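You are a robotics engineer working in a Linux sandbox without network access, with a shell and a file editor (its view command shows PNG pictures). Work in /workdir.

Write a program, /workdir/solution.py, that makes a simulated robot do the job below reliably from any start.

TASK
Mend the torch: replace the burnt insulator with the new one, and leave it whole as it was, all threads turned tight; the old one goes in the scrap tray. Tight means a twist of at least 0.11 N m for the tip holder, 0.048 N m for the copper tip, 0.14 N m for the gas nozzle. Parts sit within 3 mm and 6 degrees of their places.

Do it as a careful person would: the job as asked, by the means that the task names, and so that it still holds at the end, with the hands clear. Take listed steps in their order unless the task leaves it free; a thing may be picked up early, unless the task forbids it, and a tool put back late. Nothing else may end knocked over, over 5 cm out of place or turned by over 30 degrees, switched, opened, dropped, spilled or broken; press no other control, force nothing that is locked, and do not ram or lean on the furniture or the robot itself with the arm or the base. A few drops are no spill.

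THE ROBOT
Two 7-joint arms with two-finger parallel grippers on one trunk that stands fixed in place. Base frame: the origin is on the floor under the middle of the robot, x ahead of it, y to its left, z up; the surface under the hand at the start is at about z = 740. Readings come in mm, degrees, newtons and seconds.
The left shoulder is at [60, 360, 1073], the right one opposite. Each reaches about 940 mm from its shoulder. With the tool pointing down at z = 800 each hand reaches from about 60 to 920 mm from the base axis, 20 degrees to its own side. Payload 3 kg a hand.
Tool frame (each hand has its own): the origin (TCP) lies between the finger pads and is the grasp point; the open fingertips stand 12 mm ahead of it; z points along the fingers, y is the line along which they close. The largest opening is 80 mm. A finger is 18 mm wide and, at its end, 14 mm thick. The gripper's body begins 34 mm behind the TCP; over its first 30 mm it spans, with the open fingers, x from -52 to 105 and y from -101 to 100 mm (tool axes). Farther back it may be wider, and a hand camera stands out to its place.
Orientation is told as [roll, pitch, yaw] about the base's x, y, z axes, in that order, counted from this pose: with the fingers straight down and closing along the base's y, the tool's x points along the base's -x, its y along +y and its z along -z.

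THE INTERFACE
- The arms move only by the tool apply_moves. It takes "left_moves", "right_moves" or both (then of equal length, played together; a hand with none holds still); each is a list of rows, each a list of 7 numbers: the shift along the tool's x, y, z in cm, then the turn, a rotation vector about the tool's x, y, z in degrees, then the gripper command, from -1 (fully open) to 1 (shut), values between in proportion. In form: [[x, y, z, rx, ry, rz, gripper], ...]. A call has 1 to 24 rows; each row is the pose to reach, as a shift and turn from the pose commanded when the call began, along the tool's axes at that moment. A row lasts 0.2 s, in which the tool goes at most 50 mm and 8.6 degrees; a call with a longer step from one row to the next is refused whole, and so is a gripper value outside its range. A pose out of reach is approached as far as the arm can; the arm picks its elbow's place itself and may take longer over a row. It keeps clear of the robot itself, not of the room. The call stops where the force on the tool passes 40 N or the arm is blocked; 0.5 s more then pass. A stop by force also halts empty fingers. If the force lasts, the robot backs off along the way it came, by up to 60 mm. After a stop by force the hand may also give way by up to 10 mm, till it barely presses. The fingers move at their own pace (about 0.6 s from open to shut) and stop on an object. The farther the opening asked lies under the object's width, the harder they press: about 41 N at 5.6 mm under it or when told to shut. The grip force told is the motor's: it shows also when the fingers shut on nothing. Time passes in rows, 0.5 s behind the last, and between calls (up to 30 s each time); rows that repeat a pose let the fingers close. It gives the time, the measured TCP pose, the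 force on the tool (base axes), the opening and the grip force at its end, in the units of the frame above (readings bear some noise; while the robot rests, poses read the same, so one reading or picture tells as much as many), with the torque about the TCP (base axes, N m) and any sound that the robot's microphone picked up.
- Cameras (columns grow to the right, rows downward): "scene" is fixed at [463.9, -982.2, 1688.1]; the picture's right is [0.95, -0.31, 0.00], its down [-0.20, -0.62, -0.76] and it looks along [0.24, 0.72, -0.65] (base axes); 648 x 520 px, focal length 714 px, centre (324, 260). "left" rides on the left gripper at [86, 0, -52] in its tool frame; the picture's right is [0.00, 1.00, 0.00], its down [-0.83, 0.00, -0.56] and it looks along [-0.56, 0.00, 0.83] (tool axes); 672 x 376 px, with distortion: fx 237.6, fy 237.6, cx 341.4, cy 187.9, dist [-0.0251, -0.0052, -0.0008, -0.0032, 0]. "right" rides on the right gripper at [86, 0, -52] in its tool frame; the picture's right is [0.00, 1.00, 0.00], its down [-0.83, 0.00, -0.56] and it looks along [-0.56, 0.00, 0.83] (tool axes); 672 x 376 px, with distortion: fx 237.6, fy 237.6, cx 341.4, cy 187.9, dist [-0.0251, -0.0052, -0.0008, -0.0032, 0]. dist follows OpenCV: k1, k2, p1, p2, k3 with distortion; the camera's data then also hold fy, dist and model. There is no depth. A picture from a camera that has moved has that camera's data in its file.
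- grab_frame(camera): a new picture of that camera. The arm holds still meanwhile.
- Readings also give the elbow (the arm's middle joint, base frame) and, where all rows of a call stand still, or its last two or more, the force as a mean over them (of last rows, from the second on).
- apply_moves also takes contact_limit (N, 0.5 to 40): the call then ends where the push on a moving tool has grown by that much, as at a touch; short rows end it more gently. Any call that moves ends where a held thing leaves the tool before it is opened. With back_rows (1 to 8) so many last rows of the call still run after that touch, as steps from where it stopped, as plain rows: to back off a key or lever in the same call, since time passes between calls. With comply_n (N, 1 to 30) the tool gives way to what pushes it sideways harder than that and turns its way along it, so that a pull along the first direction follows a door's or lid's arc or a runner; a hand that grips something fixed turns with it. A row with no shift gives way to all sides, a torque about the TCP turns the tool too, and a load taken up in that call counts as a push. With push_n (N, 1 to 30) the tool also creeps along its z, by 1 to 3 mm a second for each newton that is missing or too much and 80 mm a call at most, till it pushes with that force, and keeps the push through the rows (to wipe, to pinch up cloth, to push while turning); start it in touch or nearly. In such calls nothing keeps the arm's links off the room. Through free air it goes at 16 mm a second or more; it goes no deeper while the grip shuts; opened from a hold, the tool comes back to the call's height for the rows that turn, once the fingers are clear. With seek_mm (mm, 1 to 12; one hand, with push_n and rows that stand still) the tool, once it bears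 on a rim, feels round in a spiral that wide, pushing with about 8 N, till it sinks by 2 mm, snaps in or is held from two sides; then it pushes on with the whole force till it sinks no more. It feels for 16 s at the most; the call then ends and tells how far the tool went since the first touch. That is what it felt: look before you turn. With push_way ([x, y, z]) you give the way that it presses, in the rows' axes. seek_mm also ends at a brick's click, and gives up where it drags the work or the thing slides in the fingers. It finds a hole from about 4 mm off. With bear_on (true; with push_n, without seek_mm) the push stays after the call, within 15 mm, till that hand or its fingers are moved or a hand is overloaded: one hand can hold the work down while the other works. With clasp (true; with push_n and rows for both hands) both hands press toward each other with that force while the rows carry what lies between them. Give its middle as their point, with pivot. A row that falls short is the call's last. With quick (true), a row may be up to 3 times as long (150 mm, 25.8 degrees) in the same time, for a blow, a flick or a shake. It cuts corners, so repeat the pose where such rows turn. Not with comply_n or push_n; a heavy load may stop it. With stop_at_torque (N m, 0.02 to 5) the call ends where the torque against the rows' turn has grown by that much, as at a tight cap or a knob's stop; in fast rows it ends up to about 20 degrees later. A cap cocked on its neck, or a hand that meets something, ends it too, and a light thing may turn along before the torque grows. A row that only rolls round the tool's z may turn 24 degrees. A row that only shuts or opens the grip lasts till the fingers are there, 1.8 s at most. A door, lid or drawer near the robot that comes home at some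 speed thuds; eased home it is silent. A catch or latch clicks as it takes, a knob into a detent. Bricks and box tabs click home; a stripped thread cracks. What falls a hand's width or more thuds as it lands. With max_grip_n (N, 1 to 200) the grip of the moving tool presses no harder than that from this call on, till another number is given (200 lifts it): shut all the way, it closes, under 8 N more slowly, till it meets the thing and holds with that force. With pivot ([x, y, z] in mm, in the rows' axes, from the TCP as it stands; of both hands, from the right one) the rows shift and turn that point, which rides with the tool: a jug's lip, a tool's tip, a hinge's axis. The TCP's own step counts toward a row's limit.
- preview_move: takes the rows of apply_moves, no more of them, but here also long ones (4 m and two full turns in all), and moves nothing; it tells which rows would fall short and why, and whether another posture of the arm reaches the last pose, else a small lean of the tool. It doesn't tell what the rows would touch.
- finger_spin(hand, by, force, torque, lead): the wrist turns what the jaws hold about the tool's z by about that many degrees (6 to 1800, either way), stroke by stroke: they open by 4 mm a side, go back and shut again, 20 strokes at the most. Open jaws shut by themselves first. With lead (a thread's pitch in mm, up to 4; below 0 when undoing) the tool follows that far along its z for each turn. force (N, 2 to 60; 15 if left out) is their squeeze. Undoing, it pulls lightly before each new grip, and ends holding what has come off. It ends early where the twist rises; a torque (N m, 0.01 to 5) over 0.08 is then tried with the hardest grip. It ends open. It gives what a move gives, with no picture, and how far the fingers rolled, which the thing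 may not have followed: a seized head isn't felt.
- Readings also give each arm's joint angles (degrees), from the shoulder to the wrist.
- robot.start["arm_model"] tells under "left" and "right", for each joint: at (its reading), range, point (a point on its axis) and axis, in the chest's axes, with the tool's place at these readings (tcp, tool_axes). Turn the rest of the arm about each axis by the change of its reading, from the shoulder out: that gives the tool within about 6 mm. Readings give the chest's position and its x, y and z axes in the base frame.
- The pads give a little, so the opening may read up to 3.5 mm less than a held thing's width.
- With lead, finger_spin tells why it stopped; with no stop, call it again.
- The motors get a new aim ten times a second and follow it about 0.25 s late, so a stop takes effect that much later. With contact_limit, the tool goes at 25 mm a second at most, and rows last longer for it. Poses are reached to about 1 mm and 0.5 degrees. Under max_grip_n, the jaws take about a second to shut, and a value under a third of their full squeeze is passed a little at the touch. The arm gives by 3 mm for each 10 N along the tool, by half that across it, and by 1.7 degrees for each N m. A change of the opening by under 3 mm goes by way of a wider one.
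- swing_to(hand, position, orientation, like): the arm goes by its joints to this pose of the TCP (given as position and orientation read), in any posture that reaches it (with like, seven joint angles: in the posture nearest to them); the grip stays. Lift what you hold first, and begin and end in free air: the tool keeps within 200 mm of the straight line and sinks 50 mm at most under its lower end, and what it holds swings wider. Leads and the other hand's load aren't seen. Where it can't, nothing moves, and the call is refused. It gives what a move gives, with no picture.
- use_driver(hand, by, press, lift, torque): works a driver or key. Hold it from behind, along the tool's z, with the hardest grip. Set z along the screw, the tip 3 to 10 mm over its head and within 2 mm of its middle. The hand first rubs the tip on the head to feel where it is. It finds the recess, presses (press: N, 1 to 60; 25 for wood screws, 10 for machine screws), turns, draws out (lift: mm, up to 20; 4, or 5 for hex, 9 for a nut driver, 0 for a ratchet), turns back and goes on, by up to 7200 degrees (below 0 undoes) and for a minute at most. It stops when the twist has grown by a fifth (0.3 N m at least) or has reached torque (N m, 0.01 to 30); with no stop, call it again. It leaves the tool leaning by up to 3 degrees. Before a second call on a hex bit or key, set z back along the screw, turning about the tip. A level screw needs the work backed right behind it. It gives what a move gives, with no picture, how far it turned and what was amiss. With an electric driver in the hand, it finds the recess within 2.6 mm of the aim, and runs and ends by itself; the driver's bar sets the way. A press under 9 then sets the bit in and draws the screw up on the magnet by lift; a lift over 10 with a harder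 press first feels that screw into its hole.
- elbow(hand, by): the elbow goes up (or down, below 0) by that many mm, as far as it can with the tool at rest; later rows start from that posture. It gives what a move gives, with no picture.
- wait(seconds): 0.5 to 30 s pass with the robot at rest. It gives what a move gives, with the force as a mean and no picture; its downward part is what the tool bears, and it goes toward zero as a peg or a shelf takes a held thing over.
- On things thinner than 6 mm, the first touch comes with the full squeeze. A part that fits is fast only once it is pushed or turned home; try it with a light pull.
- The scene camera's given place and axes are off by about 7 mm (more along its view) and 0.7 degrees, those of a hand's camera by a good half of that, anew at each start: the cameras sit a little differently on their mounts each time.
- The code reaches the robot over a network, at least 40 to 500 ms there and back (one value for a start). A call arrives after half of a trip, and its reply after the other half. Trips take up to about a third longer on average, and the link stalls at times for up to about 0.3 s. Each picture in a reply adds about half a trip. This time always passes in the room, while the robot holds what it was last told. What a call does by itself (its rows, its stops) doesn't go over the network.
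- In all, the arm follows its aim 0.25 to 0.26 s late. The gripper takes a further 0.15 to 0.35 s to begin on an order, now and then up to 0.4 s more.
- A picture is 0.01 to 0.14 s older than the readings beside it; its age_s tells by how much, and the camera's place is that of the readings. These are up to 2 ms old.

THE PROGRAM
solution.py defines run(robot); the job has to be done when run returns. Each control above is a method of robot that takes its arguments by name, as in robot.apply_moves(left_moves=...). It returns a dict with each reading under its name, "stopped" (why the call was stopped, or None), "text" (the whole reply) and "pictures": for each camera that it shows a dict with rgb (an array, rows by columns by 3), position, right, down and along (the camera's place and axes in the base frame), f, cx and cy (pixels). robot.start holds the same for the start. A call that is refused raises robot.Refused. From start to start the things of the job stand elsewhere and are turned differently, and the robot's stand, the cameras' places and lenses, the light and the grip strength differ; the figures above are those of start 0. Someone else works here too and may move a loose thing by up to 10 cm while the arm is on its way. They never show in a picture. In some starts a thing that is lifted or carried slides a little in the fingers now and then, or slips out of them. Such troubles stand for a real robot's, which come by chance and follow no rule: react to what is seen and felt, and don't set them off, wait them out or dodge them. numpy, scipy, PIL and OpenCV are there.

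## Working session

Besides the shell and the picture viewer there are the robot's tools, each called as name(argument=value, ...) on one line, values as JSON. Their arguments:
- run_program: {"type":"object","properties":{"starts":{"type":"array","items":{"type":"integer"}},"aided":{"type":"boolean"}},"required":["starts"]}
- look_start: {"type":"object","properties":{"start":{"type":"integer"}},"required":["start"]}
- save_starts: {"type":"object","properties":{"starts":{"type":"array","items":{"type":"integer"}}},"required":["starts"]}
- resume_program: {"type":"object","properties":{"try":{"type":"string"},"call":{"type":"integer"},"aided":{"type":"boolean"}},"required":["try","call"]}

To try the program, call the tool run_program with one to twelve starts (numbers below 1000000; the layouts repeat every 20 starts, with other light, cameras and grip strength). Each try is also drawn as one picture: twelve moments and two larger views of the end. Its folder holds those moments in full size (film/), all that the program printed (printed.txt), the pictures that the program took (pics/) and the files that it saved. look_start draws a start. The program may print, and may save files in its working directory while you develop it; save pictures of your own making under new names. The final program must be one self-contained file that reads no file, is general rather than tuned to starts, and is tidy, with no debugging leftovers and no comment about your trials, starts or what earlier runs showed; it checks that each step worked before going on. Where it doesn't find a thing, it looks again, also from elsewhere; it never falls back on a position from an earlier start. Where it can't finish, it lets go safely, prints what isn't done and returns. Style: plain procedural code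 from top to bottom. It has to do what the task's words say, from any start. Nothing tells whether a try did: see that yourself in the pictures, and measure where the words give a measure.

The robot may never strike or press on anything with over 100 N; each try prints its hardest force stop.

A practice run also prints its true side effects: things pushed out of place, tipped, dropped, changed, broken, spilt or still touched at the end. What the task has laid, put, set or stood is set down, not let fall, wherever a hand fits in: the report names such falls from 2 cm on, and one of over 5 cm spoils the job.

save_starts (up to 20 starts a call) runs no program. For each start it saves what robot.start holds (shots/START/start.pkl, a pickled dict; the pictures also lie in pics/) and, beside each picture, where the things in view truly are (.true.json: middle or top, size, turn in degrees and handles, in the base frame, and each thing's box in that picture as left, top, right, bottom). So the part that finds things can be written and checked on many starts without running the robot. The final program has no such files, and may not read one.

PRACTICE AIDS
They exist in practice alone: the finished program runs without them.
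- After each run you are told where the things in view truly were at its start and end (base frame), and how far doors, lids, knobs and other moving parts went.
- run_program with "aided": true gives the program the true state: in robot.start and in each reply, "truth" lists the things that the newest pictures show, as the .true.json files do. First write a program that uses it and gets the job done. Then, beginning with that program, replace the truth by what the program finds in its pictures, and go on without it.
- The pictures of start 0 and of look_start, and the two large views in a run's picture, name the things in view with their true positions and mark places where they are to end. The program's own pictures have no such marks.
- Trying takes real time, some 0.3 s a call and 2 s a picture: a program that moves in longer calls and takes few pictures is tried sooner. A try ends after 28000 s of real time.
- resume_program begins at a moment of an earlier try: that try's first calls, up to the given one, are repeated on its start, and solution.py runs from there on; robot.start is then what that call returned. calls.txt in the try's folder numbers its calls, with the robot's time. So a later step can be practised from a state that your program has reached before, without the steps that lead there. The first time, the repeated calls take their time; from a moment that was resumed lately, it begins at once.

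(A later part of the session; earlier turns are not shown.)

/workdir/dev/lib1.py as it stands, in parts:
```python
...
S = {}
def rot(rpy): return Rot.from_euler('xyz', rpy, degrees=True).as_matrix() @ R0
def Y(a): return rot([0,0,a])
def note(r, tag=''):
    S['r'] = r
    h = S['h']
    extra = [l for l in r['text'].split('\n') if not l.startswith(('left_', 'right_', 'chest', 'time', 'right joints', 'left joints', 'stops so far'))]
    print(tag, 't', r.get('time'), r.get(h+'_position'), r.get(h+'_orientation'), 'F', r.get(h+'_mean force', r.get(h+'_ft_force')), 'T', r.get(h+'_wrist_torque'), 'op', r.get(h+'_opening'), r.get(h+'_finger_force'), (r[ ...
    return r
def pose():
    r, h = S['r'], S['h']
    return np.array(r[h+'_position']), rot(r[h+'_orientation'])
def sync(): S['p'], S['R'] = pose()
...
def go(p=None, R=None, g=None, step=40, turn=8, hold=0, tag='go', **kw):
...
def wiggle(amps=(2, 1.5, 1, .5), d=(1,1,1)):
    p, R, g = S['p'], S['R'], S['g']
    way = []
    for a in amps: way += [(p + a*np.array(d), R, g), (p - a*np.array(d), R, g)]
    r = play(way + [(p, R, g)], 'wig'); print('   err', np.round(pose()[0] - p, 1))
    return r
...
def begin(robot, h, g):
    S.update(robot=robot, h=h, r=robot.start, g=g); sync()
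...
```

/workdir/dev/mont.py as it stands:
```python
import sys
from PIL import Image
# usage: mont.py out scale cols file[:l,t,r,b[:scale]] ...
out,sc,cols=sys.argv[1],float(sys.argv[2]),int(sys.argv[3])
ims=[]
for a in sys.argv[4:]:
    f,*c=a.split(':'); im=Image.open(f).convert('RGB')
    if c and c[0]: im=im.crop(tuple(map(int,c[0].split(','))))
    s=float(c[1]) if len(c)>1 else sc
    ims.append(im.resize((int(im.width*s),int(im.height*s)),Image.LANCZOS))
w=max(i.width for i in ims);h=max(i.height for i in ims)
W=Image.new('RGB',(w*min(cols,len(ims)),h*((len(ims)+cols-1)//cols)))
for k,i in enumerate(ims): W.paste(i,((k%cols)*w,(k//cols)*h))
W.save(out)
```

```bash
cd /workdir/runs/011_start0; sed 's/nins [^;]*; //; s/gdif [^;]*; //; s/gnoz [^;]*; //; s/; bins.*//; s/\] \[[-0-9.]*, [-0-9.]*,/] [/' printed.txt | cut -c1-190 | head -38
```

```text
stroke t 476.1 [760.2, -99.9, 855.2] [ -59.5] F [-8.0, -2.1, 1.1] T [0.04, 0.0, -0.03] op 12.3 22.5  
  truth thol [760, -100, 845] y-92 t0; ctip [760, -100, 870] y-92 t0
stroke t 481.3 [759.9, -100.0, 854.5] [ 30.2] F [-4.7, -1.4, 0.6] T [0.02, -0.06, -0.01] op 12.3 22.4  
  truth thol [760, -100, 844] y-151 t0; ctip [760, -100, 870] y-151 t0
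go t 482.5 [759.9, -99.9, 854.5] [ 24.6] F [-1.6, -1.1, 0.2] T [0.02, -0.04, -0.02] op 12.3 22.5  
go t 483.3 [759.9, -99.9, 854.5] [ 18.6] F [-1.1, 0.3, 0.0] T [-0.01, 0.0, 0.0] op 12.3 22.8  
go t 484.1 [759.9, -99.9, 854.4] [ 12.5] F [-2.4, -1.4, 0.9] T [0.01, -0.04, -0.02] op 12.3 22.3  
go t 484.9 [759.9, -99.9, 854.4] [ 6.5] F [-2.5, -2.0, 0.6] T [-0.02, -0.02, -0.01] op 12.3 22.4  
  truth thol [760, -100, 844] y-175 t0; ctip [760, -100, 870] y-175 t0
go t 485.9 [759.9, -99.9, 854.4] [ 0.4] F [-1.2, -1.5, 1.3] T [0.03, 0.05, -0.06] op 12.3 23.0  
go t 486.7 [759.9, -99.9, 854.4] [ -5.6] F [0.0, 0.8, 1.3] T [-0.01, -0.01, -0.04] op 12.3 22.9  
go t 487.5 [759.9, -99.9, 854.3] [ -11.5] F [-3.7, -0.4, 1.1] T [0.0, -0.05, 0.03] op 12.3 22.9  
go t 488.6 [759.9, -99.9, 854.3] [ -17.5] F [-3.9, 0.1, 2.0] T [0.01, 0.0, 0.0] op 12.3 22.4  
  truth thol [760, -100, 844] y161 t0; ctip [760, -100, 870] y161 t0
go t 489.5 [759.9, -99.9, 854.3] [ -23.3] F [-3.2, 0.2, 0.6] T [-0.01, -0.01, -0.03] op 12.3 22.9  
go t 490.4 [760.0, -99.9, 854.3] [ -29.5] F [-2.1, 0.7, 0.4] T [0.0, -0.03, 0.07] op 12.3 22.9  
go t 491.1 [760.0, -99.9, 854.3] [ -35.3] F [-0.6, -0.9, -0.1] T [0.01, 0.01, 0.0] op 12.3 22.8  
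go t 492.0 [760.1, -99.9, 854.2] [ -41.6] F [-1.5, -3.4, 0.4] T [0.01, 0.04, 0.12] op 12.3 22.9  
  truth thol [760, -100, 844] y139 t0; ctip [760, -100, 870] y139 t0
go t 492.9 [760.2, -100.0, 854.2] [ -47.5] F [-2.1, -2.4, 0.6] T [0.02, 0.0, 0.14] op 12.3 22.5  
go t 493.7 [760.2, -100.1, 854.2] [ -53.3] F [0.0, -1.6, -0.3] T [-0.01, 0.01, 0.16] op 12.3 23.3  
go t 494.6 [760.5, -100.6, 854.3] [ -59.4] F [-2.4, -2.5, 1.2] T [0.06, 0.0, 0.11] op 12.5 23.6  
go t 495.4 [760.4, -100.7, 854.3] [ -65.5] F [-2.0, -2.7, 0.0] T [0.03, -0.01, 0.04] op 12.7 24.0  
  truth thol [760, -100, 844] y131 t0; ctip [760, -100, 870] y131 t0
go t 496.4 [760.1, -100.2, 854.3] [ -71.2] F [-4.9, -2.3, 0.1] T [0.02, -0.03, 0.07] op 12.6 24.7  
go t 497.2 [760.1, -100.1, 854.3] [ -77.6] F [-5.1, -4.6, 1.4] T [0.01, 0.0, 0.0] op 12.9 23.9  
go t 498.0 [760.2, -100.1, 854.3] [ -83.4] F [-5.5, -2.3, 0.0] T [0.0, -0.01, 0.03] op 12.2 22.2  
go t 498.8 [760.1, -99.9, 854.3] [ -89.0] F [-3.4, -2.7, 0.2] T [-0.01, -0.01, 0.08] op 12.2 22.9  
  truth thol [760, -100, 844] y131 t0; ctip [760, -100, 870] y131 t0
   Tz [0.09, 0.1, 0.11, 0.1] 0.1
stroke t 507.8 [760.7, -99.2, 855.2] [ 39.6] F [0.1, 2.3, 1.9] T [0.03, 0.0, 0.06] op 12.4 29.3  
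go t 508.6 [760.3, -99.6, 855.2] [ 33.5] F [-1.1, 1.0, 2.2] T [0.01, 0.0, 0.04] op 12.4 29.1  
go t 509.4 [760.2, -99.7, 855.1] [ 27.5] F [-0.3, 1.2, 4.0] T [0.0, 0.02, 0.0] op 12.4 27.7  
go t 510.2 [760.1, -100.0, 855.4] [ 21.6] F [-3.0, 0.5, 1.1] T [0.0, 0.01, 0.1] op 12.4 27.3  
go t 511.1 [760.6, -99.8, 855.4] [ 15.6] F [-2.4, 1.5, 1.2] T [-0.06, 0.02, 0.16] op 12.4 27.8  
go t 511.9 [760.7, -99.9, 855.0] [ 9.7] F [-1.9, 2.1, -0.6] T [-0.04, -0.02, 0.15] op 12.2 28.5  
   Tz [0.11, 0.12, 0.08, 0.1] 0.103
  truth thol [760, -100, 844] y131 t0; ctip [760, -100, 870] y131 t0
```

```bash
cd /workdir/dev; cat > e9.py <<'EOF'
def run(robot):
    T = {t['name']: t for t in robot.start['truth']}
    nx, ny, _ = T['gas nozzle']['centre']
    h, o, s = ('right', 'left', -1) if ny <= 0 else ('left', 'right', 1)
    begin(robot, o, -1); go([420, -s*380, 1100], Y(0))
    r = S['r']; begin(robot, h, -1)
    shots = []
    def shot(c=None):
        r = robot.grab_frame(camera=c or h)
        T.update({t['name']: t for t in r['truth']})
        shots.append((c or h, {k: v for k, v in r['pictures'][c or h].items() if k != 'rgb'}, S['r'][h+'_position'], S['r'][h+'_orientation']))
    go([420, s*380, 1100], Y(0)); shot(); shot(o); shot('scene')
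    go([nx-230, ny+s*60, 1050], Y(0)); shot()
    go([nx-110, ny+s*60, 1000], Y(0)); shot()
    go([nx-110, ny-s*40, 960], Y(0)); shot()
    go([nx-40, ny, 925], Y(0)); shot()
    json.dump(dict(T=T, h=h), open('survey.json', 'w'))
EOF
sed 's/^    print(tag/    if 0: print(tag/' lib1.py | cat - e9.py > ../solution.py
```

```text
(no output)
```

run_program(starts=[0,1,2,3,4,5,6,7,8,9], aided=true)

```text
start 0: the program ran to its end; ended at 12 s after 13 calls; force stops 0; side effects: none; picture: runs/012_start0/film.png
truly, at the start (base frame, mm): new insulator middle [674.0, -246.0, 746.0], turned 96.0 degrees; gas nozzle middle [760.0, -100.0, 847.0], turned -90.0 degrees; scrap top [766.0, 59.0, 744.0], turned -178.0 degrees; scrap tray middle [766.0, 59.0, 755.0], turned -178.0 degrees
truly, at the end (base frame, mm): new insulator middle [674.0, -246.0, 746.0], turned 96.0 degrees; copper tip middle [760.0, -100.0, 870.0], turned -90.0 degrees; gas nozzle middle [760.0, -100.0, 847.0], turned -90.0 degrees; scrap top [766.0, 59.0, 744.0], turned -178.0 degrees; scrap tray middle [766.0, 59.0, 755.0], turned -178.0 degrees; leaflet middle [1011.0, -127.0, 873.0], turned -70.0 degrees

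start 1: the program ran to its end; ended at 13 s after 13 calls; force stops 0; side effects: none; picture: runs/012_start1/film.png
truly, at the start (base frame, mm): new insulator middle [841.0, 0.0, 746.0], turned 108.0 degrees; gas nozzle middle [810.0, -100.0, 847.0], turned -90.0 degrees; scrap top [713.0, -59.0, 744.0], turned -86.0 degrees
truly, at the end (base frame, mm): new insulator middle [841.0, 0.0, 746.0], turned 108.0 degrees; copper tip middle [810.0, -100.0, 870.0], turned -90.0 degrees; gas nozzle middle [810.0, -100.0, 847.0], turned -90.0 degrees; scrap top [713.0, -59.0, 744.0], turned -86.0 degrees; scrap tray middle [713.0, -59.0, 755.0], turned -86.0 degrees; leaflet middle [1015.0, -231.0, 873.0], turned -93.0 degrees

start 2: the program ran to its end; ended at 14 s after 13 calls; force stops 0; side effects: none; picture: runs/012_start2/film.png
truly, at the start (base frame, mm): new insulator middle [535.0, -206.0, 746.0], turned 121.0 degrees; gas nozzle middle [760.0, -100.0, 847.0], turned -90.0 degrees; scrap top [676.0, -79.0, 744.0], turned 70.0 degrees
truly, at the end (base frame, mm): new insulator middle [535.0, -206.0, 746.0], turned 121.0 degrees; copper tip middle [760.0, -100.0, 870.0], turned -90.0 degrees; gas nozzle middle [760.0, -100.0, 847.0], turned -90.0 degrees; scrap top [676.0, -79.0, 744.0], turned 70.0 degrees; scrap tray middle [676.0, -79.0, 755.0], turned 70.0 degrees; leaflet middle [1014.0, 3.0, 873.0], turned -108.0 degrees

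start 3: the program ran to its end; ended at 12 s after 13 calls; force stops 0; side effects: none; picture: runs/012_start3/film.png
truly, at the start (base frame, mm): new insulator middle [864.0, 39.0, 746.0], turned 17.0 degrees; gas nozzle middle [810.0, -100.0, 847.0], turned -90.0 degrees; scrap top [702.0, -58.0, 744.0], turned -94.0 degrees
truly, at the end (base frame, mm): new insulator middle [864.0, 39.0, 746.0], turned 17.0 degrees; copper tip middle [810.0, -100.0, 870.0], turned -90.0 degrees; gas nozzle middle [810.0, -100.0, 847.0], turned -90.0 degrees; scrap top [702.0, -58.0, 744.0], turned -94.0 degrees; scrap tray middle [702.0, -58.0, 755.0], turned -94.0 degrees; leaflet middle [1088.0, -159.0, 873.0], turned -95.0 degrees

start 4: the program ran to its end; ended at 12 s after 13 calls; force stops 0; side effects: none; picture: runs/012_start4/film.png
truly, at the start (base frame, mm): new insulator middle [794.0, -89.0, 746.0], turned 56.0 degrees; copper tip middle [710.0, -50.0, 870.0], turned -90.0 degrees; gas nozzle middle [710.0, -50.0, 847.0], turned -90.0 degrees; scrap top [739.0, 54.0, 744.0], turned 112.0 degrees; scrap tray middle [739.0, 54.0, 755.0], turned 112.0 degrees
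truly, at the end (base frame, mm): new insulator middle [794.0, -89.0, 746.0], turned 56.0 degrees; copper tip middle [710.0, -50.0, 870.0], turned -90.0 degrees; gas nozzle middle [710.0, -50.0, 847.0], turned -90.0 degrees; scrap top [739.0, 54.0, 744.0], turned 112.0 degrees; scrap tray middle [739.0, 54.0, 755.0], turned 112.0 degrees; leaflet middle [973.0, -153.0, 873.0], turned -87.0 degrees

start 5: the program ran to its end; ended at 13 s after 13 calls; force stops 0; side effects: none; picture: runs/012_start5/film.png
truly, at the start (base frame, mm): new insulator middle [832.0, -80.0, 746.0], turned 92.0 degrees; gas nozzle middle [760.0, 0.0, 847.0], turned -90.0 degrees; scrap top [647.0, 103.0, 744.0], turned -24.0 degrees; scrap tray middle [647.0, 103.0, 755.0], turned -24.0 degrees
truly, at the end (base frame, mm): new insulator middle [832.0, -80.0, 746.0], turned 92.0 degrees; copper tip middle [760.0, 0.0, 870.0], turned -90.0 degrees; gas nozzle middle [760.0, 0.0, 847.0], turned -90.0 degrees; scrap top [647.0, 103.0, 744.0], turned -24.0 degrees; scrap tray middle [647.0, 103.0, 755.0], turned -24.0 degrees; leaflet middle [1048.0, 92.0, 873.0], turned -90.0 degrees

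start 6: the program ran to its end; ended at 15 s after 13 calls; force stops 0; side effects: none; picture: runs/012_start6/film.png
truly, at the start (base frame, mm): new insulator middle [567.0, -151.0, 746.0], turned 29.0 degrees; gas nozzle middle [710.0, 0.0, 847.0], turned -90.0 degrees; scrap top [708.0, 74.0, 744.0], turned -166.0 degrees; scrap tray middle [708.0, 74.0, 755.0], turned -166.0 degrees
truly, at the end (base frame, mm): new insulator middle [567.0, -151.0, 746.0], turned 29.0 degrees; copper tip middle [710.0, 0.0, 870.0], turned -90.0 degrees; gas nozzle middle [710.0, 0.0, 847.0], turned -90.0 degrees; scrap top [708.0, 74.0, 744.0], turned -166.0 degrees; scrap tray middle [708.0, 74.0, 755.0], turned -166.0 degrees; leaflet middle [956.0, -20.0, 873.0], turned -96.0 degrees

start 7: the program ran to its end; ended at 14 s after 13 calls; force stops 0; side effects: none; picture: runs/012_start7/film.png
truly, at the start (base frame, mm): new insulator middle [794.0, 43.0, 746.0], turned -142.0 degrees; gas nozzle middle [710.0, 50.0, 847.0], turned -90.0 degrees; scrap top [662.0, 165.0, 744.0], turned -118.0 degrees; scrap tray middle [662.0, 165.0, 755.0], turned -118.0 degrees
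truly, at the end (base frame, mm): new insulator middle [794.0, 43.0, 746.0], turned -142.0 degrees; copper tip middle [710.0, 50.0, 870.0], turned -90.0 degrees; gas nozzle middle [710.0, 50.0, 847.0], turned -90.0 degrees; scrap top [662.0, 165.0, 744.0], turned -118.0 degrees; scrap tray middle [662.0, 165.0, 755.0], turned -118.0 degrees; leaflet middle [1020.0, 36.0, 873.0], turned -91.0 degrees

start 8: the program ran to its end; ended at 13 s after 13 calls; force stops 0; side effects: none; picture: runs/012_start8/film.png
truly, at the start (base frame, mm): new insulator middle [669.0, -236.0, 746.0], turned 54.0 degrees; gas nozzle middle [760.0, -100.0, 847.0], turned -90.0 degrees; scrap top [681.0, 12.0, 744.0], turned -153.0 degrees; scrap tray middle [681.0, 12.0, 755.0], turned -153.0 degrees
truly, at the end (base frame, mm): new insulator middle [669.0, -236.0, 746.0], turned 54.0 degrees; copper tip middle [760.0, -100.0, 870.0], turned -90.0 degrees; gas nozzle middle [760.0, -100.0, 847.0], turned -90.0 degrees; scrap top [681.0, 12.0, 744.0], turned -153.0 degrees; scrap tray middle [681.0, 12.0, 755.0], turned -153.0 degrees; leaflet middle [963.0, -107.0, 873.0], turned -82.0 degrees

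start 9: the program ran to its end; ended at 12 s after 13 calls; force stops 0; side effects: none; picture: runs/012_start9/film.png
truly, at the start (base frame, mm): new insulator middle [829.0, -189.0, 746.0], turned 105.0 degrees; gas nozzle middle [760.0, 0.0, 847.0], turned -90.0 degrees; scrap top [669.0, 62.0, 744.0], turned 65.0 degrees; scrap tray middle [669.0, 62.0, 755.0], turned 65.0 degrees
truly, at the end (base frame, mm): new insulator middle [829.0, -189.0, 746.0], turned 105.0 degrees; copper tip middle [760.0, 0.0, 870.0], turned -90.0 degrees; gas nozzle middle [760.0, 0.0, 847.0], turned -90.0 degrees; scrap top [669.0, 62.0, 744.0], turned 65.0 degrees; scrap tray middle [669.0, 62.0, 755.0], turned 65.0 degrees; leaflet middle [995.0, 51.0, 873.0], turned -80.0 degrees
```

run_program(starts=[10,11,12,13,14,15,16,17,18,19], aided=true)

```text
start 10: the program ran to its end; ended at 12 s after 13 calls; force stops 0; side effects: none; picture: runs/013_start10/film.png
truly, at the start (base frame, mm): new insulator middle [554.0, -133.0, 746.0], turned 167.0 degrees; gas nozzle middle [660.0, -50.0, 847.0], turned -90.0 degrees; scrap top [700.0, 24.0, 744.0], turned -6.0 degrees
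truly, at the end (base frame, mm): new insulator middle [554.0, -133.0, 746.0], turned 167.0 degrees; copper tip middle [660.0, -50.0, 870.0], turned -90.0 degrees; gas nozzle middle [660.0, -50.0, 847.0], turned -90.0 degrees; scrap top [700.0, 24.0, 744.0], turned -6.0 degrees; scrap tray middle [700.0, 24.0, 755.0], turned -6.0 degrees; leaflet middle [934.0, 0.0, 873.0], turned -87.0 degrees

start 11: the program ran to its end; ended at 13 s after 13 calls; force stops 0; side effects: none; picture: runs/013_start11/film.png
truly, at the start (base frame, mm): new insulator middle [669.0, -184.0, 746.0], turned 126.0 degrees; gas nozzle middle [760.0, -50.0, 847.0], turned -90.0 degrees; scrap top [733.0, 47.0, 744.0], turned 87.0 degrees
truly, at the end (base frame, mm): new insulator middle [669.0, -184.0, 746.0], turned 126.0 degrees; copper tip middle [760.0, -50.0, 870.0], turned -90.0 degrees; gas nozzle middle [760.0, -50.0, 847.0], turned -90.0 degrees; scrap top [733.0, 47.0, 744.0], turned 87.0 degrees; scrap tray middle [733.0, 47.0, 755.0], turned 87.0 degrees; leaflet middle [952.0, -177.0, 873.0], turned -90.0 degrees

start 12: the program ran to its end; ended at 15 s after 13 calls; force stops 0; side effects: none; picture: runs/013_start12/film.png
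truly, at the start (base frame, mm): new insulator middle [576.0, 104.0, 746.0], turned -116.0 degrees; gas nozzle middle [610.0, 50.0, 847.0], turned -90.0 degrees; scrap top [452.0, 168.0, 744.0], turned 99.0 degrees; scrap tray middle [452.0, 168.0, 755.0], turned 99.0 degrees
truly, at the end (base frame, mm): new insulator middle [576.0, 104.0, 746.0], turned -116.0 degrees; copper tip middle [610.0, 50.0, 870.0], turned -90.0 degrees; gas nozzle middle [610.0, 50.0, 847.0], turned -90.0 degrees; scrap top [452.0, 168.0, 744.0], turned 99.0 degrees; scrap tray middle [452.0, 168.0, 755.0], turned 99.0 degrees; leaflet middle [899.0, 61.0, 873.0], turned -97.0 degrees

start 13: the program ran to its end; ended at 17 s after 13 calls; force stops 0; side effects: none; picture: runs/013_start13/film.png
truly, at the start (base frame, mm): new insulator middle [737.0, -1.0, 746.0], turned -120.0 degrees; gas nozzle middle [710.0, -100.0, 847.0], turned -90.0 degrees; scrap top [553.0, -159.0, 744.0], turned -72.0 degrees; scrap tray middle [553.0, -159.0, 755.0], turned -72.0 degrees; leaflet middle [932.0, -190.0, 873.0], turned -104.0 degrees
truly, at the end (base frame, mm): new insulator middle [737.0, -1.0, 746.0], turned -120.0 degrees; copper tip middle [710.0, -100.0, 870.0], turned -90.0 degrees; gas nozzle middle [710.0, -100.0, 847.0], turned -90.0 degrees; scrap top [553.0, -159.0, 744.0], turned -72.0 degrees; scrap tray middle [553.0, -159.0, 755.0], turned -72.0 degrees; leaflet middle [932.0, -190.0, 873.0], turned -104.0 degrees

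start 14: the program ran to its end; ended at 12 s after 13 calls; force stops 0; side effects: none; picture: runs/013_start14/film.png
truly, at the start (base frame, mm): new insulator middle [523.0, 176.0, 746.0], turned -168.0 degrees; gas nozzle middle [660.0, 50.0, 847.0], turned -90.0 degrees; scrap top [630.0, 233.0, 744.0], turned -86.0 degrees; scrap tray middle [630.0, 233.0, 755.0], turned -86.0 degrees; leaflet middle [897.0, -28.0, 873.0], turned -76.0 degrees
truly, at the end (base frame, mm): new insulator middle [523.0, 176.0, 746.0], turned -168.0 degrees; copper tip middle [660.0, 50.0, 870.0], turned -90.0 degrees; gas nozzle middle [660.0, 50.0, 847.0], turned -90.0 degrees; scrap top [630.0, 233.0, 744.0], turned -86.0 degrees; scrap tray middle [630.0, 233.0, 755.0], turned -86.0 degrees; leaflet middle [897.0, -28.0, 873.0], turned -76.0 degrees

start 15: the program ran to its end; ended at 12 s after 13 calls; force stops 0; side effects: none; picture: runs/013_start15/film.png
truly, at the start (base frame, mm): new insulator middle [648.0, -36.0, 746.0], turned 90.0 degrees; copper tip middle [760.0, -100.0, 870.0], turned -90.0 degrees; gas nozzle middle [760.0, -100.0, 847.0], turned -90.0 degrees; scrap top [842.0, -73.0, 744.0], turned -123.0 degrees
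truly, at the end (base frame, mm): new insulator middle [648.0, -36.0, 746.0], turned 90.0 degrees; copper tip middle [760.0, -100.0, 870.0], turned -90.0 degrees; gas nozzle middle [760.0, -100.0, 847.0], turned -90.0 degrees; scrap top [842.0, -73.0, 744.0], turned -123.0 degrees; scrap tray middle [842.0, -73.0, 755.0], turned -123.0 degrees; leaflet middle [1050.0, -38.0, 873.0], turned -87.0 degrees

start 16: the program ran to its end; ended at 11 s after 13 calls; force stops 0; side effects: none; picture: runs/013_start16/film.png
truly, at the start (base frame, mm): new insulator middle [597.0, -99.0, 746.0], turned -41.0 degrees; gas nozzle middle [710.0, -100.0, 847.0], turned -90.0 degrees; scrap top [775.0, -5.0, 744.0], turned -122.0 degrees; scrap tray middle [775.0, -5.0, 755.0], turned -122.0 degrees
truly, at the end (base frame, mm): new insulator middle [597.0, -99.0, 746.0], turned -41.0 degrees; copper tip middle [710.0, -100.0, 870.0], turned -90.0 degrees; gas nozzle middle [710.0, -100.0, 847.0], turned -90.0 degrees; scrap top [775.0, -5.0, 744.0], turned -122.0 degrees; scrap tray middle [775.0, -5.0, 755.0], turned -122.0 degrees; leaflet middle [1004.0, -67.0, 873.0], turned -91.0 degrees

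start 17: the program ran to its end; ended at 11 s after 13 calls; force stops 0; side effects: none; picture: runs/013_start17/film.png
truly, at the start (base frame, mm): new insulator middle [501.0, -104.0, 746.0], turned -55.0 degrees; gas nozzle middle [660.0, -100.0, 847.0], turned -90.0 degrees; scrap top [588.0, -1.0, 744.0], turned -115.0 degrees; scrap tray middle [588.0, -1.0, 755.0], turned -115.0 degrees
truly, at the end (base frame, mm): new insulator middle [501.0, -104.0, 746.0], turned -55.0 degrees; copper tip middle [660.0, -100.0, 870.0], turned -90.0 degrees; gas nozzle middle [660.0, -100.0, 847.0], turned -90.0 degrees; scrap top [588.0, -1.0, 744.0], turned -115.0 degrees; scrap tray middle [588.0, -1.0, 755.0], turned -115.0 degrees; leaflet middle [898.0, -258.0, 873.0], turned -104.0 degrees

start 18: the program ran to its end; ended at 13 s after 13 calls; force stops 0; side effects: none; picture: runs/013_start18/film.png
truly, at the start (base frame, mm): new insulator middle [642.0, 90.0, 746.0], turned 48.0 degrees; gas nozzle middle [660.0, 50.0, 847.0], turned -90.0 degrees; scrap top [468.0, -44.0, 744.0], turned -56.0 degrees; scrap tray middle [468.0, -44.0, 755.0], turned -56.0 degrees; leaflet middle [821.0, 126.0, 873.0], turned -87.0 degrees
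truly, at the end (base frame, mm): new insulator middle [642.0, 90.0, 746.0], turned 48.0 degrees; copper tip middle [660.0, 50.0, 870.0], turned -90.0 degrees; gas nozzle middle [660.0, 50.0, 847.0], turned -90.0 degrees; scrap top [468.0, -44.0, 744.0], turned -56.0 degrees; leaflet middle [821.0, 126.0, 873.0], turned -87.0 degrees; scrap tray middle [468.0, -44.0, 755.0], turned -56.0 degrees

start 19: the program ran to its end; ended at 17 s after 13 calls; force stops 0; side effects: none; picture: runs/013_start19/film.png
truly, at the start (base frame, mm): new insulator middle [664.0, 97.0, 746.0], turned -13.0 degrees; gas nozzle middle [710.0, 50.0, 847.0], turned -90.0 degrees; scrap top [574.0, 57.0, 744.0], turned 106.0 degrees; scrap tray middle [574.0, 57.0, 755.0], turned 106.0 degrees
truly, at the end (base frame, mm): new insulator middle [664.0, 97.0, 746.0], turned -13.0 degrees; copper tip middle [710.0, 50.0, 870.0], turned -90.0 degrees; gas nozzle middle [710.0, 50.0, 847.0], turned -90.0 degrees; scrap top [574.0, 57.0, 744.0], turned 106.0 degrees; scrap tray middle [574.0, 57.0, 755.0], turned 106.0 degrees; leaflet middle [948.0, -17.0, 873.0], turned -95.0 degrees
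```

```bash
cd /workdir/runs; ls; ls 012_start0 012_start0/pics
```

```text
002_start0
003_start0
004_start0
005_start0
006_start0
007_start0
008_start0
009_start0
010_start0
011_start0
012_start0
012_start1
012_start2
012_start3
012_start4
012_start5
012_start6
012_start7
012_start8
012_start9
013_start10
013_start11
013_start12
013_start13
013_start14
013_start15
013_start16
013_start17
013_start18
013_start19
012_start0:
calls.txt
film
film.png
pics
printed.txt
solution.py
survey.json

012_start0/pics:
000_left.json
000_left.png
000_right.json
000_right.png
000_scene.json
000_scene.png
003_right.json
003_right.png
004_left.json
004_left.png
005_scene.json
005_scene.png
007_right.json
007_right.png
010_right.json
010_right.png
012_right.json
012_right.png
014_right.json
014_right.png
```

```bash
cd /workdir/runs; A=""; for s in 012_start3 013_start15 013_start18; do P=($(ls $s/pics/*.png | grep -v scene | tail -4)); A="$A ${P[0]} ${P[1]} ${P[3]}"; done; python3 ../dev/mont.py /tmp/c.png 0.9 3 $A; python3 - <<'EOF'
import json,glob,numpy as np
for i in range(20):
    d=json.load(open(glob.glob(f'/workdir/runs/01[23]_start{i}/survey.json')[0]))['T']
    L=d['leaflet'];a=np.radians(L['yaw']);u=np.array([np.cos(a),np.sin(a)]);n=np.array([-u[1],u[0]]);c=np.array(L['centre'][:2])
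    f=lambda k:(round(float(-(np.array(d[k]['centre'][:2])-c)@n-96.5)),round(float((np.array(d[k]['centre'][:2])-c)@u)))
    print(i,L['size'],'dist to foot, along: nozzle',f('gas nozzle'),'ring',f('new insulator'),'tray',f('scrap tray'))
EOF
```

```text
0 [420.0, 193.0, 265.0] dist to foot, along: nozzle (130, -111) ring (261, -3) tray (70, -259)
1 [420.0, 193.0, 265.0] dist to foot, along: nozzle (115, -120) ring (89, -222) tray (214, -156)
2 [420.0, 193.0, 265.0] dist to foot, along: nozzle (113, 176) ring (294, 347) tray (200, 182)
3 [420.0, 193.0, 265.0] dist to foot, along: nozzle (186, -35) ring (144, -178) tray (297, -67)
4 [420.0, 193.0, 265.0] dist to foot, along: nozzle (161, -117) ring (79, -73) tray (126, -219)
5 [420.0, 193.0, 265.0] dist to foot, along: nozzle (192, 92) ring (120, 172) tray (304, -11)
6 [420.0, 193.0, 265.0] dist to foot, along: nozzle (150, 6) ring (277, 171) tray (160, -68)
7 [420.0, 193.0, 265.0] dist to foot, along: nozzle (214, -9) ring (130, -3) tray (264, -123)
8 [420.0, 193.0, 265.0] dist to foot, along: nozzle (104, -35) ring (213, 87) tray (166, -157)
9 [420.0, 193.0, 265.0] dist to foot, along: nozzle (144, 9) ring (109, 208) tray (223, -67)
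10 [420.0, 193.0, 265.0] dist to foot, along: nozzle (180, 36) ring (290, 113) tray (136, -36)
11 [420.0, 193.0, 265.0] dist to foot, along: nozzle (96, -127) ring (186, 7) tray (122, -224)
12 [420.0, 193.0, 265.0] dist to foot, along: nozzle (189, 46) ring (229, -3) tray (360, -52)
13 [420.0, 193.0, 265.0] dist to foot, along: nozzle (141, -34) ring (138, -136) tray (279, 62)
14 [420.0, 193.0, 265.0] dist to foot, along: nozzle (115, -133) ring (217, -288) tray (99, -318)
15 [420.0, 193.0, 265.0] dist to foot, along: nozzle (196, 47) ring (305, -23) tray (113, 24)
16 [420.0, 193.0, 265.0] dist to foot, along: nozzle (197, 38) ring (310, 39) tray (134, -58)
17 [420.0, 193.0, 265.0] dist to foot, along: nozzle (173, -96) ring (326, -53) tray (266, -174)
18 [420.0, 193.0, 265.0] dist to foot, along: nozzle (68, 67) ring (84, 27) tray (265, 151)
19 [420.0, 193.0, 265.0] dist to foot, along: nozzle (146, -46) ring (196, -89) tray (283, -41)
```

View /tmp/c.png

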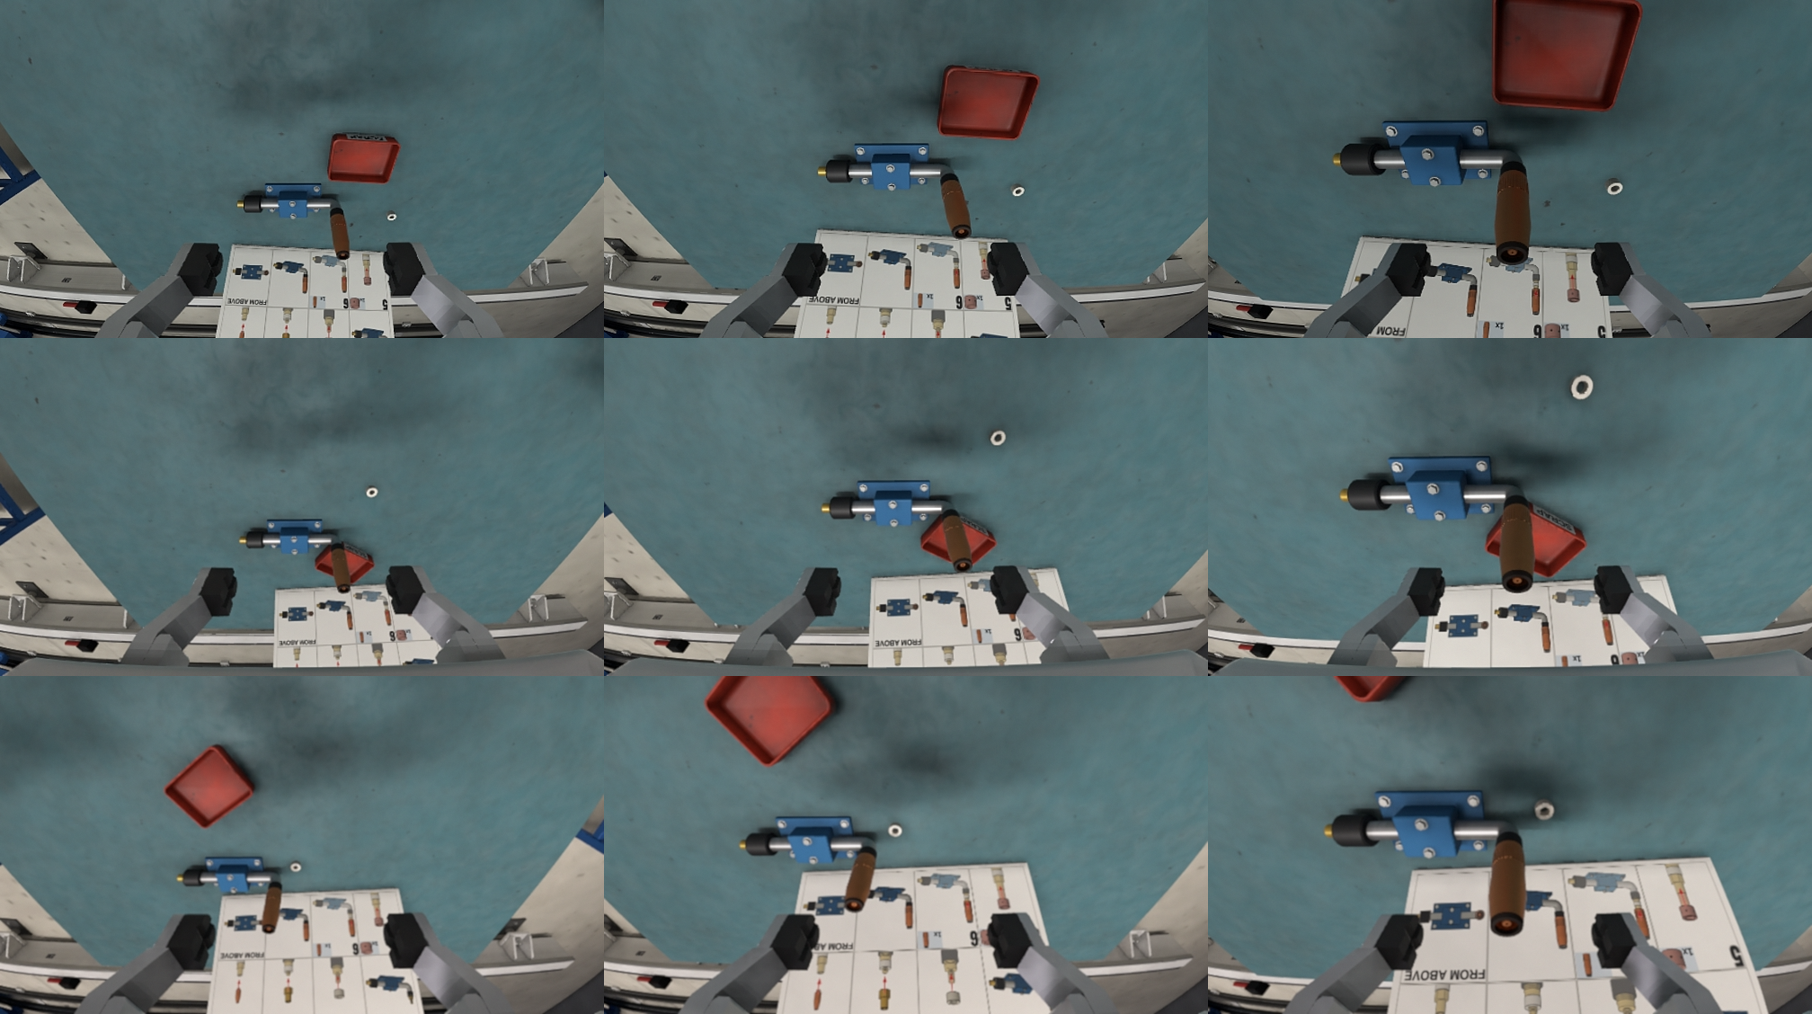

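```bash
cd /workdir/dev; cat > e10.py <<'EOF'
def run(robot):
    begin(robot, 'right', -1); go([520,-110,1000], Y(0)); wiggle()
    SR = dict(S)
    begin(robot, 'left', -1); go([520,300,1080], Y(0)); go(R=Y(-90), turn=20)
    go([520,170,1080], rot([0,-56,-90]))
    SL = dict(S)
    out=[]
    for yaw in (0, 90, 45, 135):
        S.update(SR); go(R=Y(yaw), turn=20); SR=dict(S)
        r = robot.grab_frame(camera='left')
        out.append((r['pictures']['left'], pose()))
    S.update(SR); go(R=Y(90), turn=20, g=0.3, hold=3)
    r = robot.grab_frame(camera='left'); out.append((r['pictures']['left'], pose()))
    pickle.dump(out, open('hand.pkl','wb'))
    # slow descents
    S.update(SL); go([450,380,1100], Y(0))
    begin(robot,'right',0); S['r']=robot.wait(seconds=0.5); sync()
    go(R=Y(0), turn=20)
    for P in ([620,-100,900],[700,-250,860],[790,-100,950],[560,-350,830]):
        P=np.array(P,float)
        go(P+[0,0,20]); 
        for k in range(4):
            go(P+[0,0,20-5*(k+1)], step=1, tag='slow'); 
        go(P+[0,0,100], tag='up')
EOF
sed 's/^    print(tag.*/    print(tag, r.get(h+"_position"), r.get(h+"_orientation"), r["stopped"] or "", extra or "")/' lib1.py | cat - e10.py > ../solution.py
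```

```text
(no output)
```

run_program(starts=[3])

```text
start 3: the program ran to its end; ended at 62 s after 42 calls; force stops 0; side effects: none; picture: runs/014_start3/film.png
truly, at the start (base frame, mm): new insulator middle [864.0, 39.0, 746.0], turned 17.0 degrees; gas nozzle middle [810.0, -100.0, 847.0], turned -90.0 degrees; scrap top [702.0, -58.0, 744.0], turned -94.0 degrees
truly, at the end (base frame, mm): new insulator middle [864.0, 39.0, 746.0], turned 17.0 degrees; gas nozzle middle [810.0, -100.0, 847.0], turned -90.0 degrees; scrap top [702.0, -58.0, 744.0], turned -94.0 degrees; scrap tray middle [702.0, -58.0, 755.0], turned -94.0 degrees
go [518.8, -109.0, 1001.6] [-0.1, 0.0, -0.1]  
wig [519.4, -109.6, 999.7] [0.0, 0.0, 0.0]  
   err [-0.6  0.4 -0.3]
go [520.2, 296.8, 1079.0] [-0.1, -0.1, -0.1]  
go [520.1, 299.4, 1079.9] [-0.1, 0.0, -90.5]  
go [519.4, 168.0, 1078.9] [0.0, -55.8, -90.1]  
go [519.3, -109.6, 999.7] [0.0, 0.0, 0.0]  
go [519.6, -109.8, 1000.4] [0.2, 0.1, 90.4]  
go [519.2, -111.4, 999.6] [0.1, 0.0, 44.6]  
go [520.5, -110.3, 999.8] [0.3, 0.0, 135.4]  
go [520.5, -110.3, 1000.0] [-0.2, 0.0, 90.1]  
go [450.0, 380.4, 1101.3] [0.0, 0.1, 0.2]  
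go [519.9, -110.4, 1000.5] [-0.1, 0.2, -0.6]  
go [617.9, -97.6, 921.3] [-0.1, 0.4, -0.1]  
slow [619.3, -99.2, 913.9] [-0.1, 0.2, -0.1]  
slow [619.8, -100.0, 909.7] [-0.1, 0.2, -0.1]  
slow [620.0, -99.5, 904.9] [-0.1, 0.2, -0.1]  
slow [620.4, -99.2, 898.8] [-0.1, 0.3, -0.1]  
up [622.3, -102.6, 1001.5] [-0.1, 0.2, -0.1]  
go [699.3, -248.5, 879.3] [0.0, 0.2, -0.1]  
slow [699.8, -249.4, 873.5] [-0.1, 0.2, -0.1]  
slow [700.0, -250.3, 869.9] [-0.1, 0.2, -0.1]  
slow [699.3, -250.4, 864.0] [-0.1, 0.2, -0.1]  
slow [698.4, -250.3, 859.3] [-0.1, 0.2, -0.1]  
up [698.1, -249.1, 958.1] [-0.1, 0.2, -0.1]  
go [789.5, -99.5, 970.9] [-0.2, 0.3, -0.2]  
slow [791.6, -99.5, 963.1] [-0.1, 0.2, -0.1]  
slow [790.6, -99.8, 958.8] [-0.1, 0.2, -0.1]  
slow [790.8, -99.4, 953.7] [-0.1, 0.2, -0.1]  
slow [791.1, -99.1, 948.8] [-0.1, 0.2, -0.1]  
up [789.6, -99.2, 1048.1] [-0.1, 0.2, -0.1]  
go [560.3, -351.0, 851.4] [0.0, 0.1, -0.1]  
slow [558.5, -349.5, 845.0] [-0.1, 0.2, -0.1]  
slow [559.3, -349.8, 840.0] [-0.1, 0.2, -0.1]  
slow [558.0, -349.9, 834.2] [-0.1, 0.2, -0.1]  
slow [559.3, -349.0, 830.2] [-0.1, 0.2, -0.1]  
up [558.6, -349.2, 930.0] [-0.1, 0.2, -0.1]
```

```bash
cd /workdir/runs/014_start3; head -8 printed.txt | cut -c1-200; cat > /workdir/dev/ortho.py <<'EOF'
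import pickle,numpy as np,cv2
out=pickle.load(open('hand.pkl','rb'))
def proj(c,P):
    q=(P-c['position'])@np.array([c['right'],c['down'],c['along']]).T
    uv,_=cv2.projectPoints(q.reshape(-1,3),np.zeros(3),np.zeros(3),np.array([[c['f'],0,c['cx']],[0,c['fy'],c['cy']],[0,0,1]]),c['dist'])
    return uv.reshape(*P.shape[:-1],2).astype(np.float32)
ims=[]
for k,ax in ((0,0),(1,1),(4,1)):
    c,(p,R)=out[k]
    a,z=np.meshgrid(np.arange(-150,150,.5),np.arange(-260,40,.5))
    P=p+a[...,None]*R[:,ax]+z[...,None]*R[:,2]
    uv=proj(c,P); im=cv2.remap(c['rgb'],uv[...,0],uv[...,1],cv2.INTER_CUBIC)
    for t in range(-150,150,25): cv2.line(im,((t+150)*2,0),((t+150)*2,600),(255,0,0) if t==0 else (0,160,0),1); cv2.putText(im,str(t),((t+150)*2,595),0,.4,(255,0,0))
    for t in range(-250,40,25): cv2.line(im,(0,(t+260)*2),(600,(t+260)*2),(255,0,0) if t==0 else (0,160,0),1); cv2.putText(im,str(t),(0,(t+260)*2),0,.4,(255,0,0))
    ims.append(im); print(R.T@(c['position']-p))
cv2.imwrite('/tmp/c.png',np.hstack(ims)[...,::-1])
EOF
python3 /workdir/dev/ortho.py
```

```text
go [518.8, -109.0, 1001.6] [-0.1, 0.0, -0.1]  
wig [519.4, -109.6, 999.7] [0.0, 0.0, 0.0]  
   err [-0.6  0.4 -0.3]
go [520.2, 296.8, 1079.0] [-0.1, -0.1, -0.1]  
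go [520.1, 299.4, 1079.9] [-0.1, 0.0, -90.5]  
go [519.4, 168.0, 1078.9] [0.0, -55.8, -90.1]  
go [519.3, -109.6, 999.7] [0.0, 0.0, 0.0]  
go [519.6, -109.8, 1000.4] [0.2, 0.1, 90.4]  
[-1.000e-01  3.671e+02 -3.750e+01]
[-367.22695978   -2.33351089  -37.44936228]
[-3.67801360e+02  3.27862463e-01 -3.73013717e+01]
```

View /tmp/c.png

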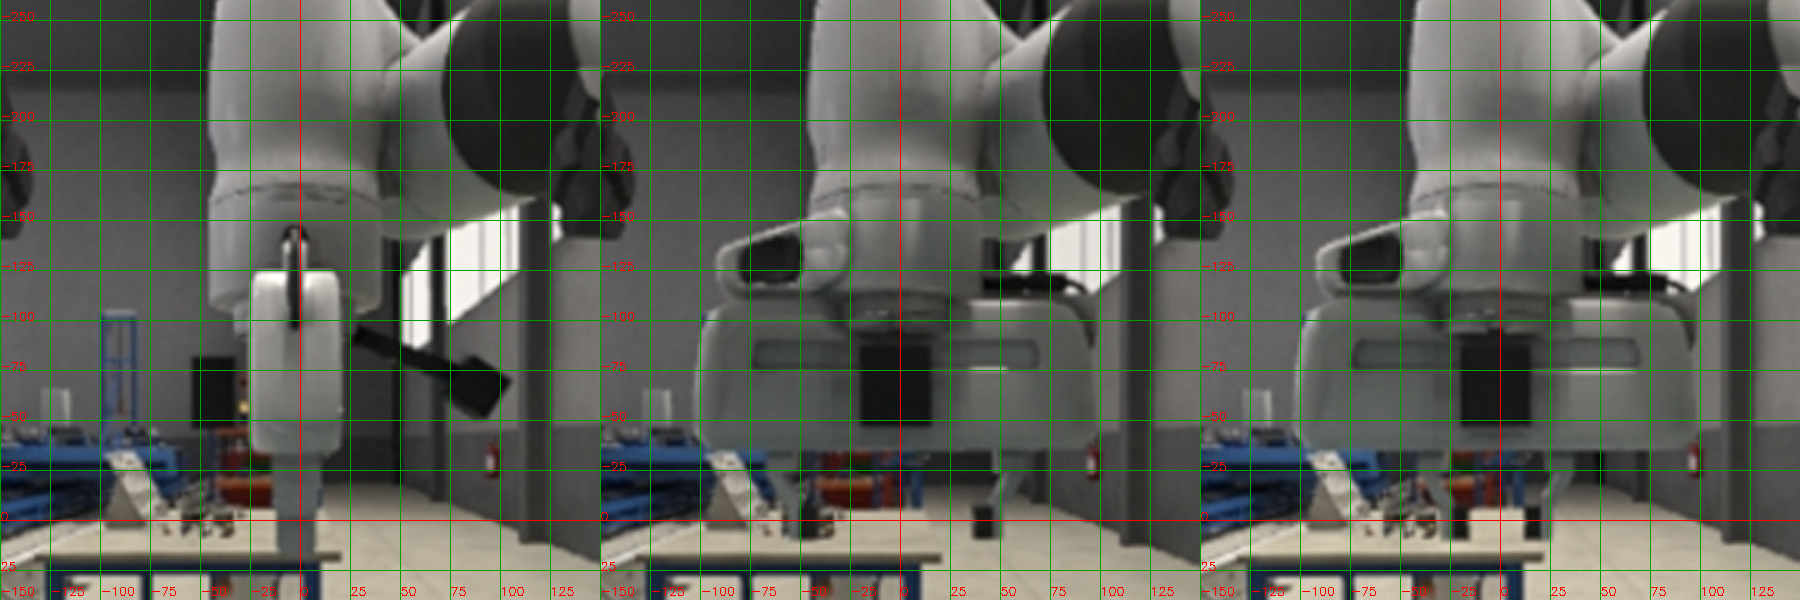

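```bash
cd /workdir/runs; python3 - <<'EOF'
import glob,numpy as np,cv2
ims=[];ch=[]
for i in range(20):
    d=glob.glob(f'01[23]_start{i}')[0]
    f=sorted(p for p in glob.glob(d+'/pics/*.png') if 'scene' not in p)[-1]
    im=cv2.imread(f)[...,::-1]
    med=np.median(im[:150].reshape(-1,3),0); print(i,med,end='; ')
    ims.append(im[130:330,250:430])
    x=cv2.GaussianBlur(im.astype(np.float32),(0,0),.7)
    a=np.log((x[...,0]+4)/(x[...,1]+4))-np.log((med[0]+4)/(med[1]+4))
    ch.append(np.repeat(np.clip(a*200+40,0,255).astype(np.uint8)[130:330,250:430,None],3,2))
W=np.vstack([np.hstack(ims[:10]),np.hstack(ch[:10]),np.hstack(ims[10:]),np.hstack(ch[10:])])
cv2.imwrite('/tmp/c.png',W[...,::-1])
EOF
```

```text
0 [71. 93. 98.]; 1 [ 72.  96. 103.]; 2 [ 79. 104. 109.]; 3 [66. 85. 89.]; 4 [ 75. 100. 103.]; 5 [ 79.  99. 103.]; 6 [ 74.  97. 101.]; 7 [ 72. 100. 107.]; 8 [ 80. 100. 105.]; 9 [ 79.  98. 100.]; 10 [ 81. 108. 111.]; 11 [ 83. 100. 100.]; 12 [ 78. 103. 107.]; 13 [71. 93. 96.]; 14 [ 89. 111. 113.]; 15 [ 83. 109. 113.]; 16 [72. 98. 99.]; 17 [ 83. 105. 111.]; 18 [ 81. 104. 107.]; 19 [ 82. 105. 108.]; 
```

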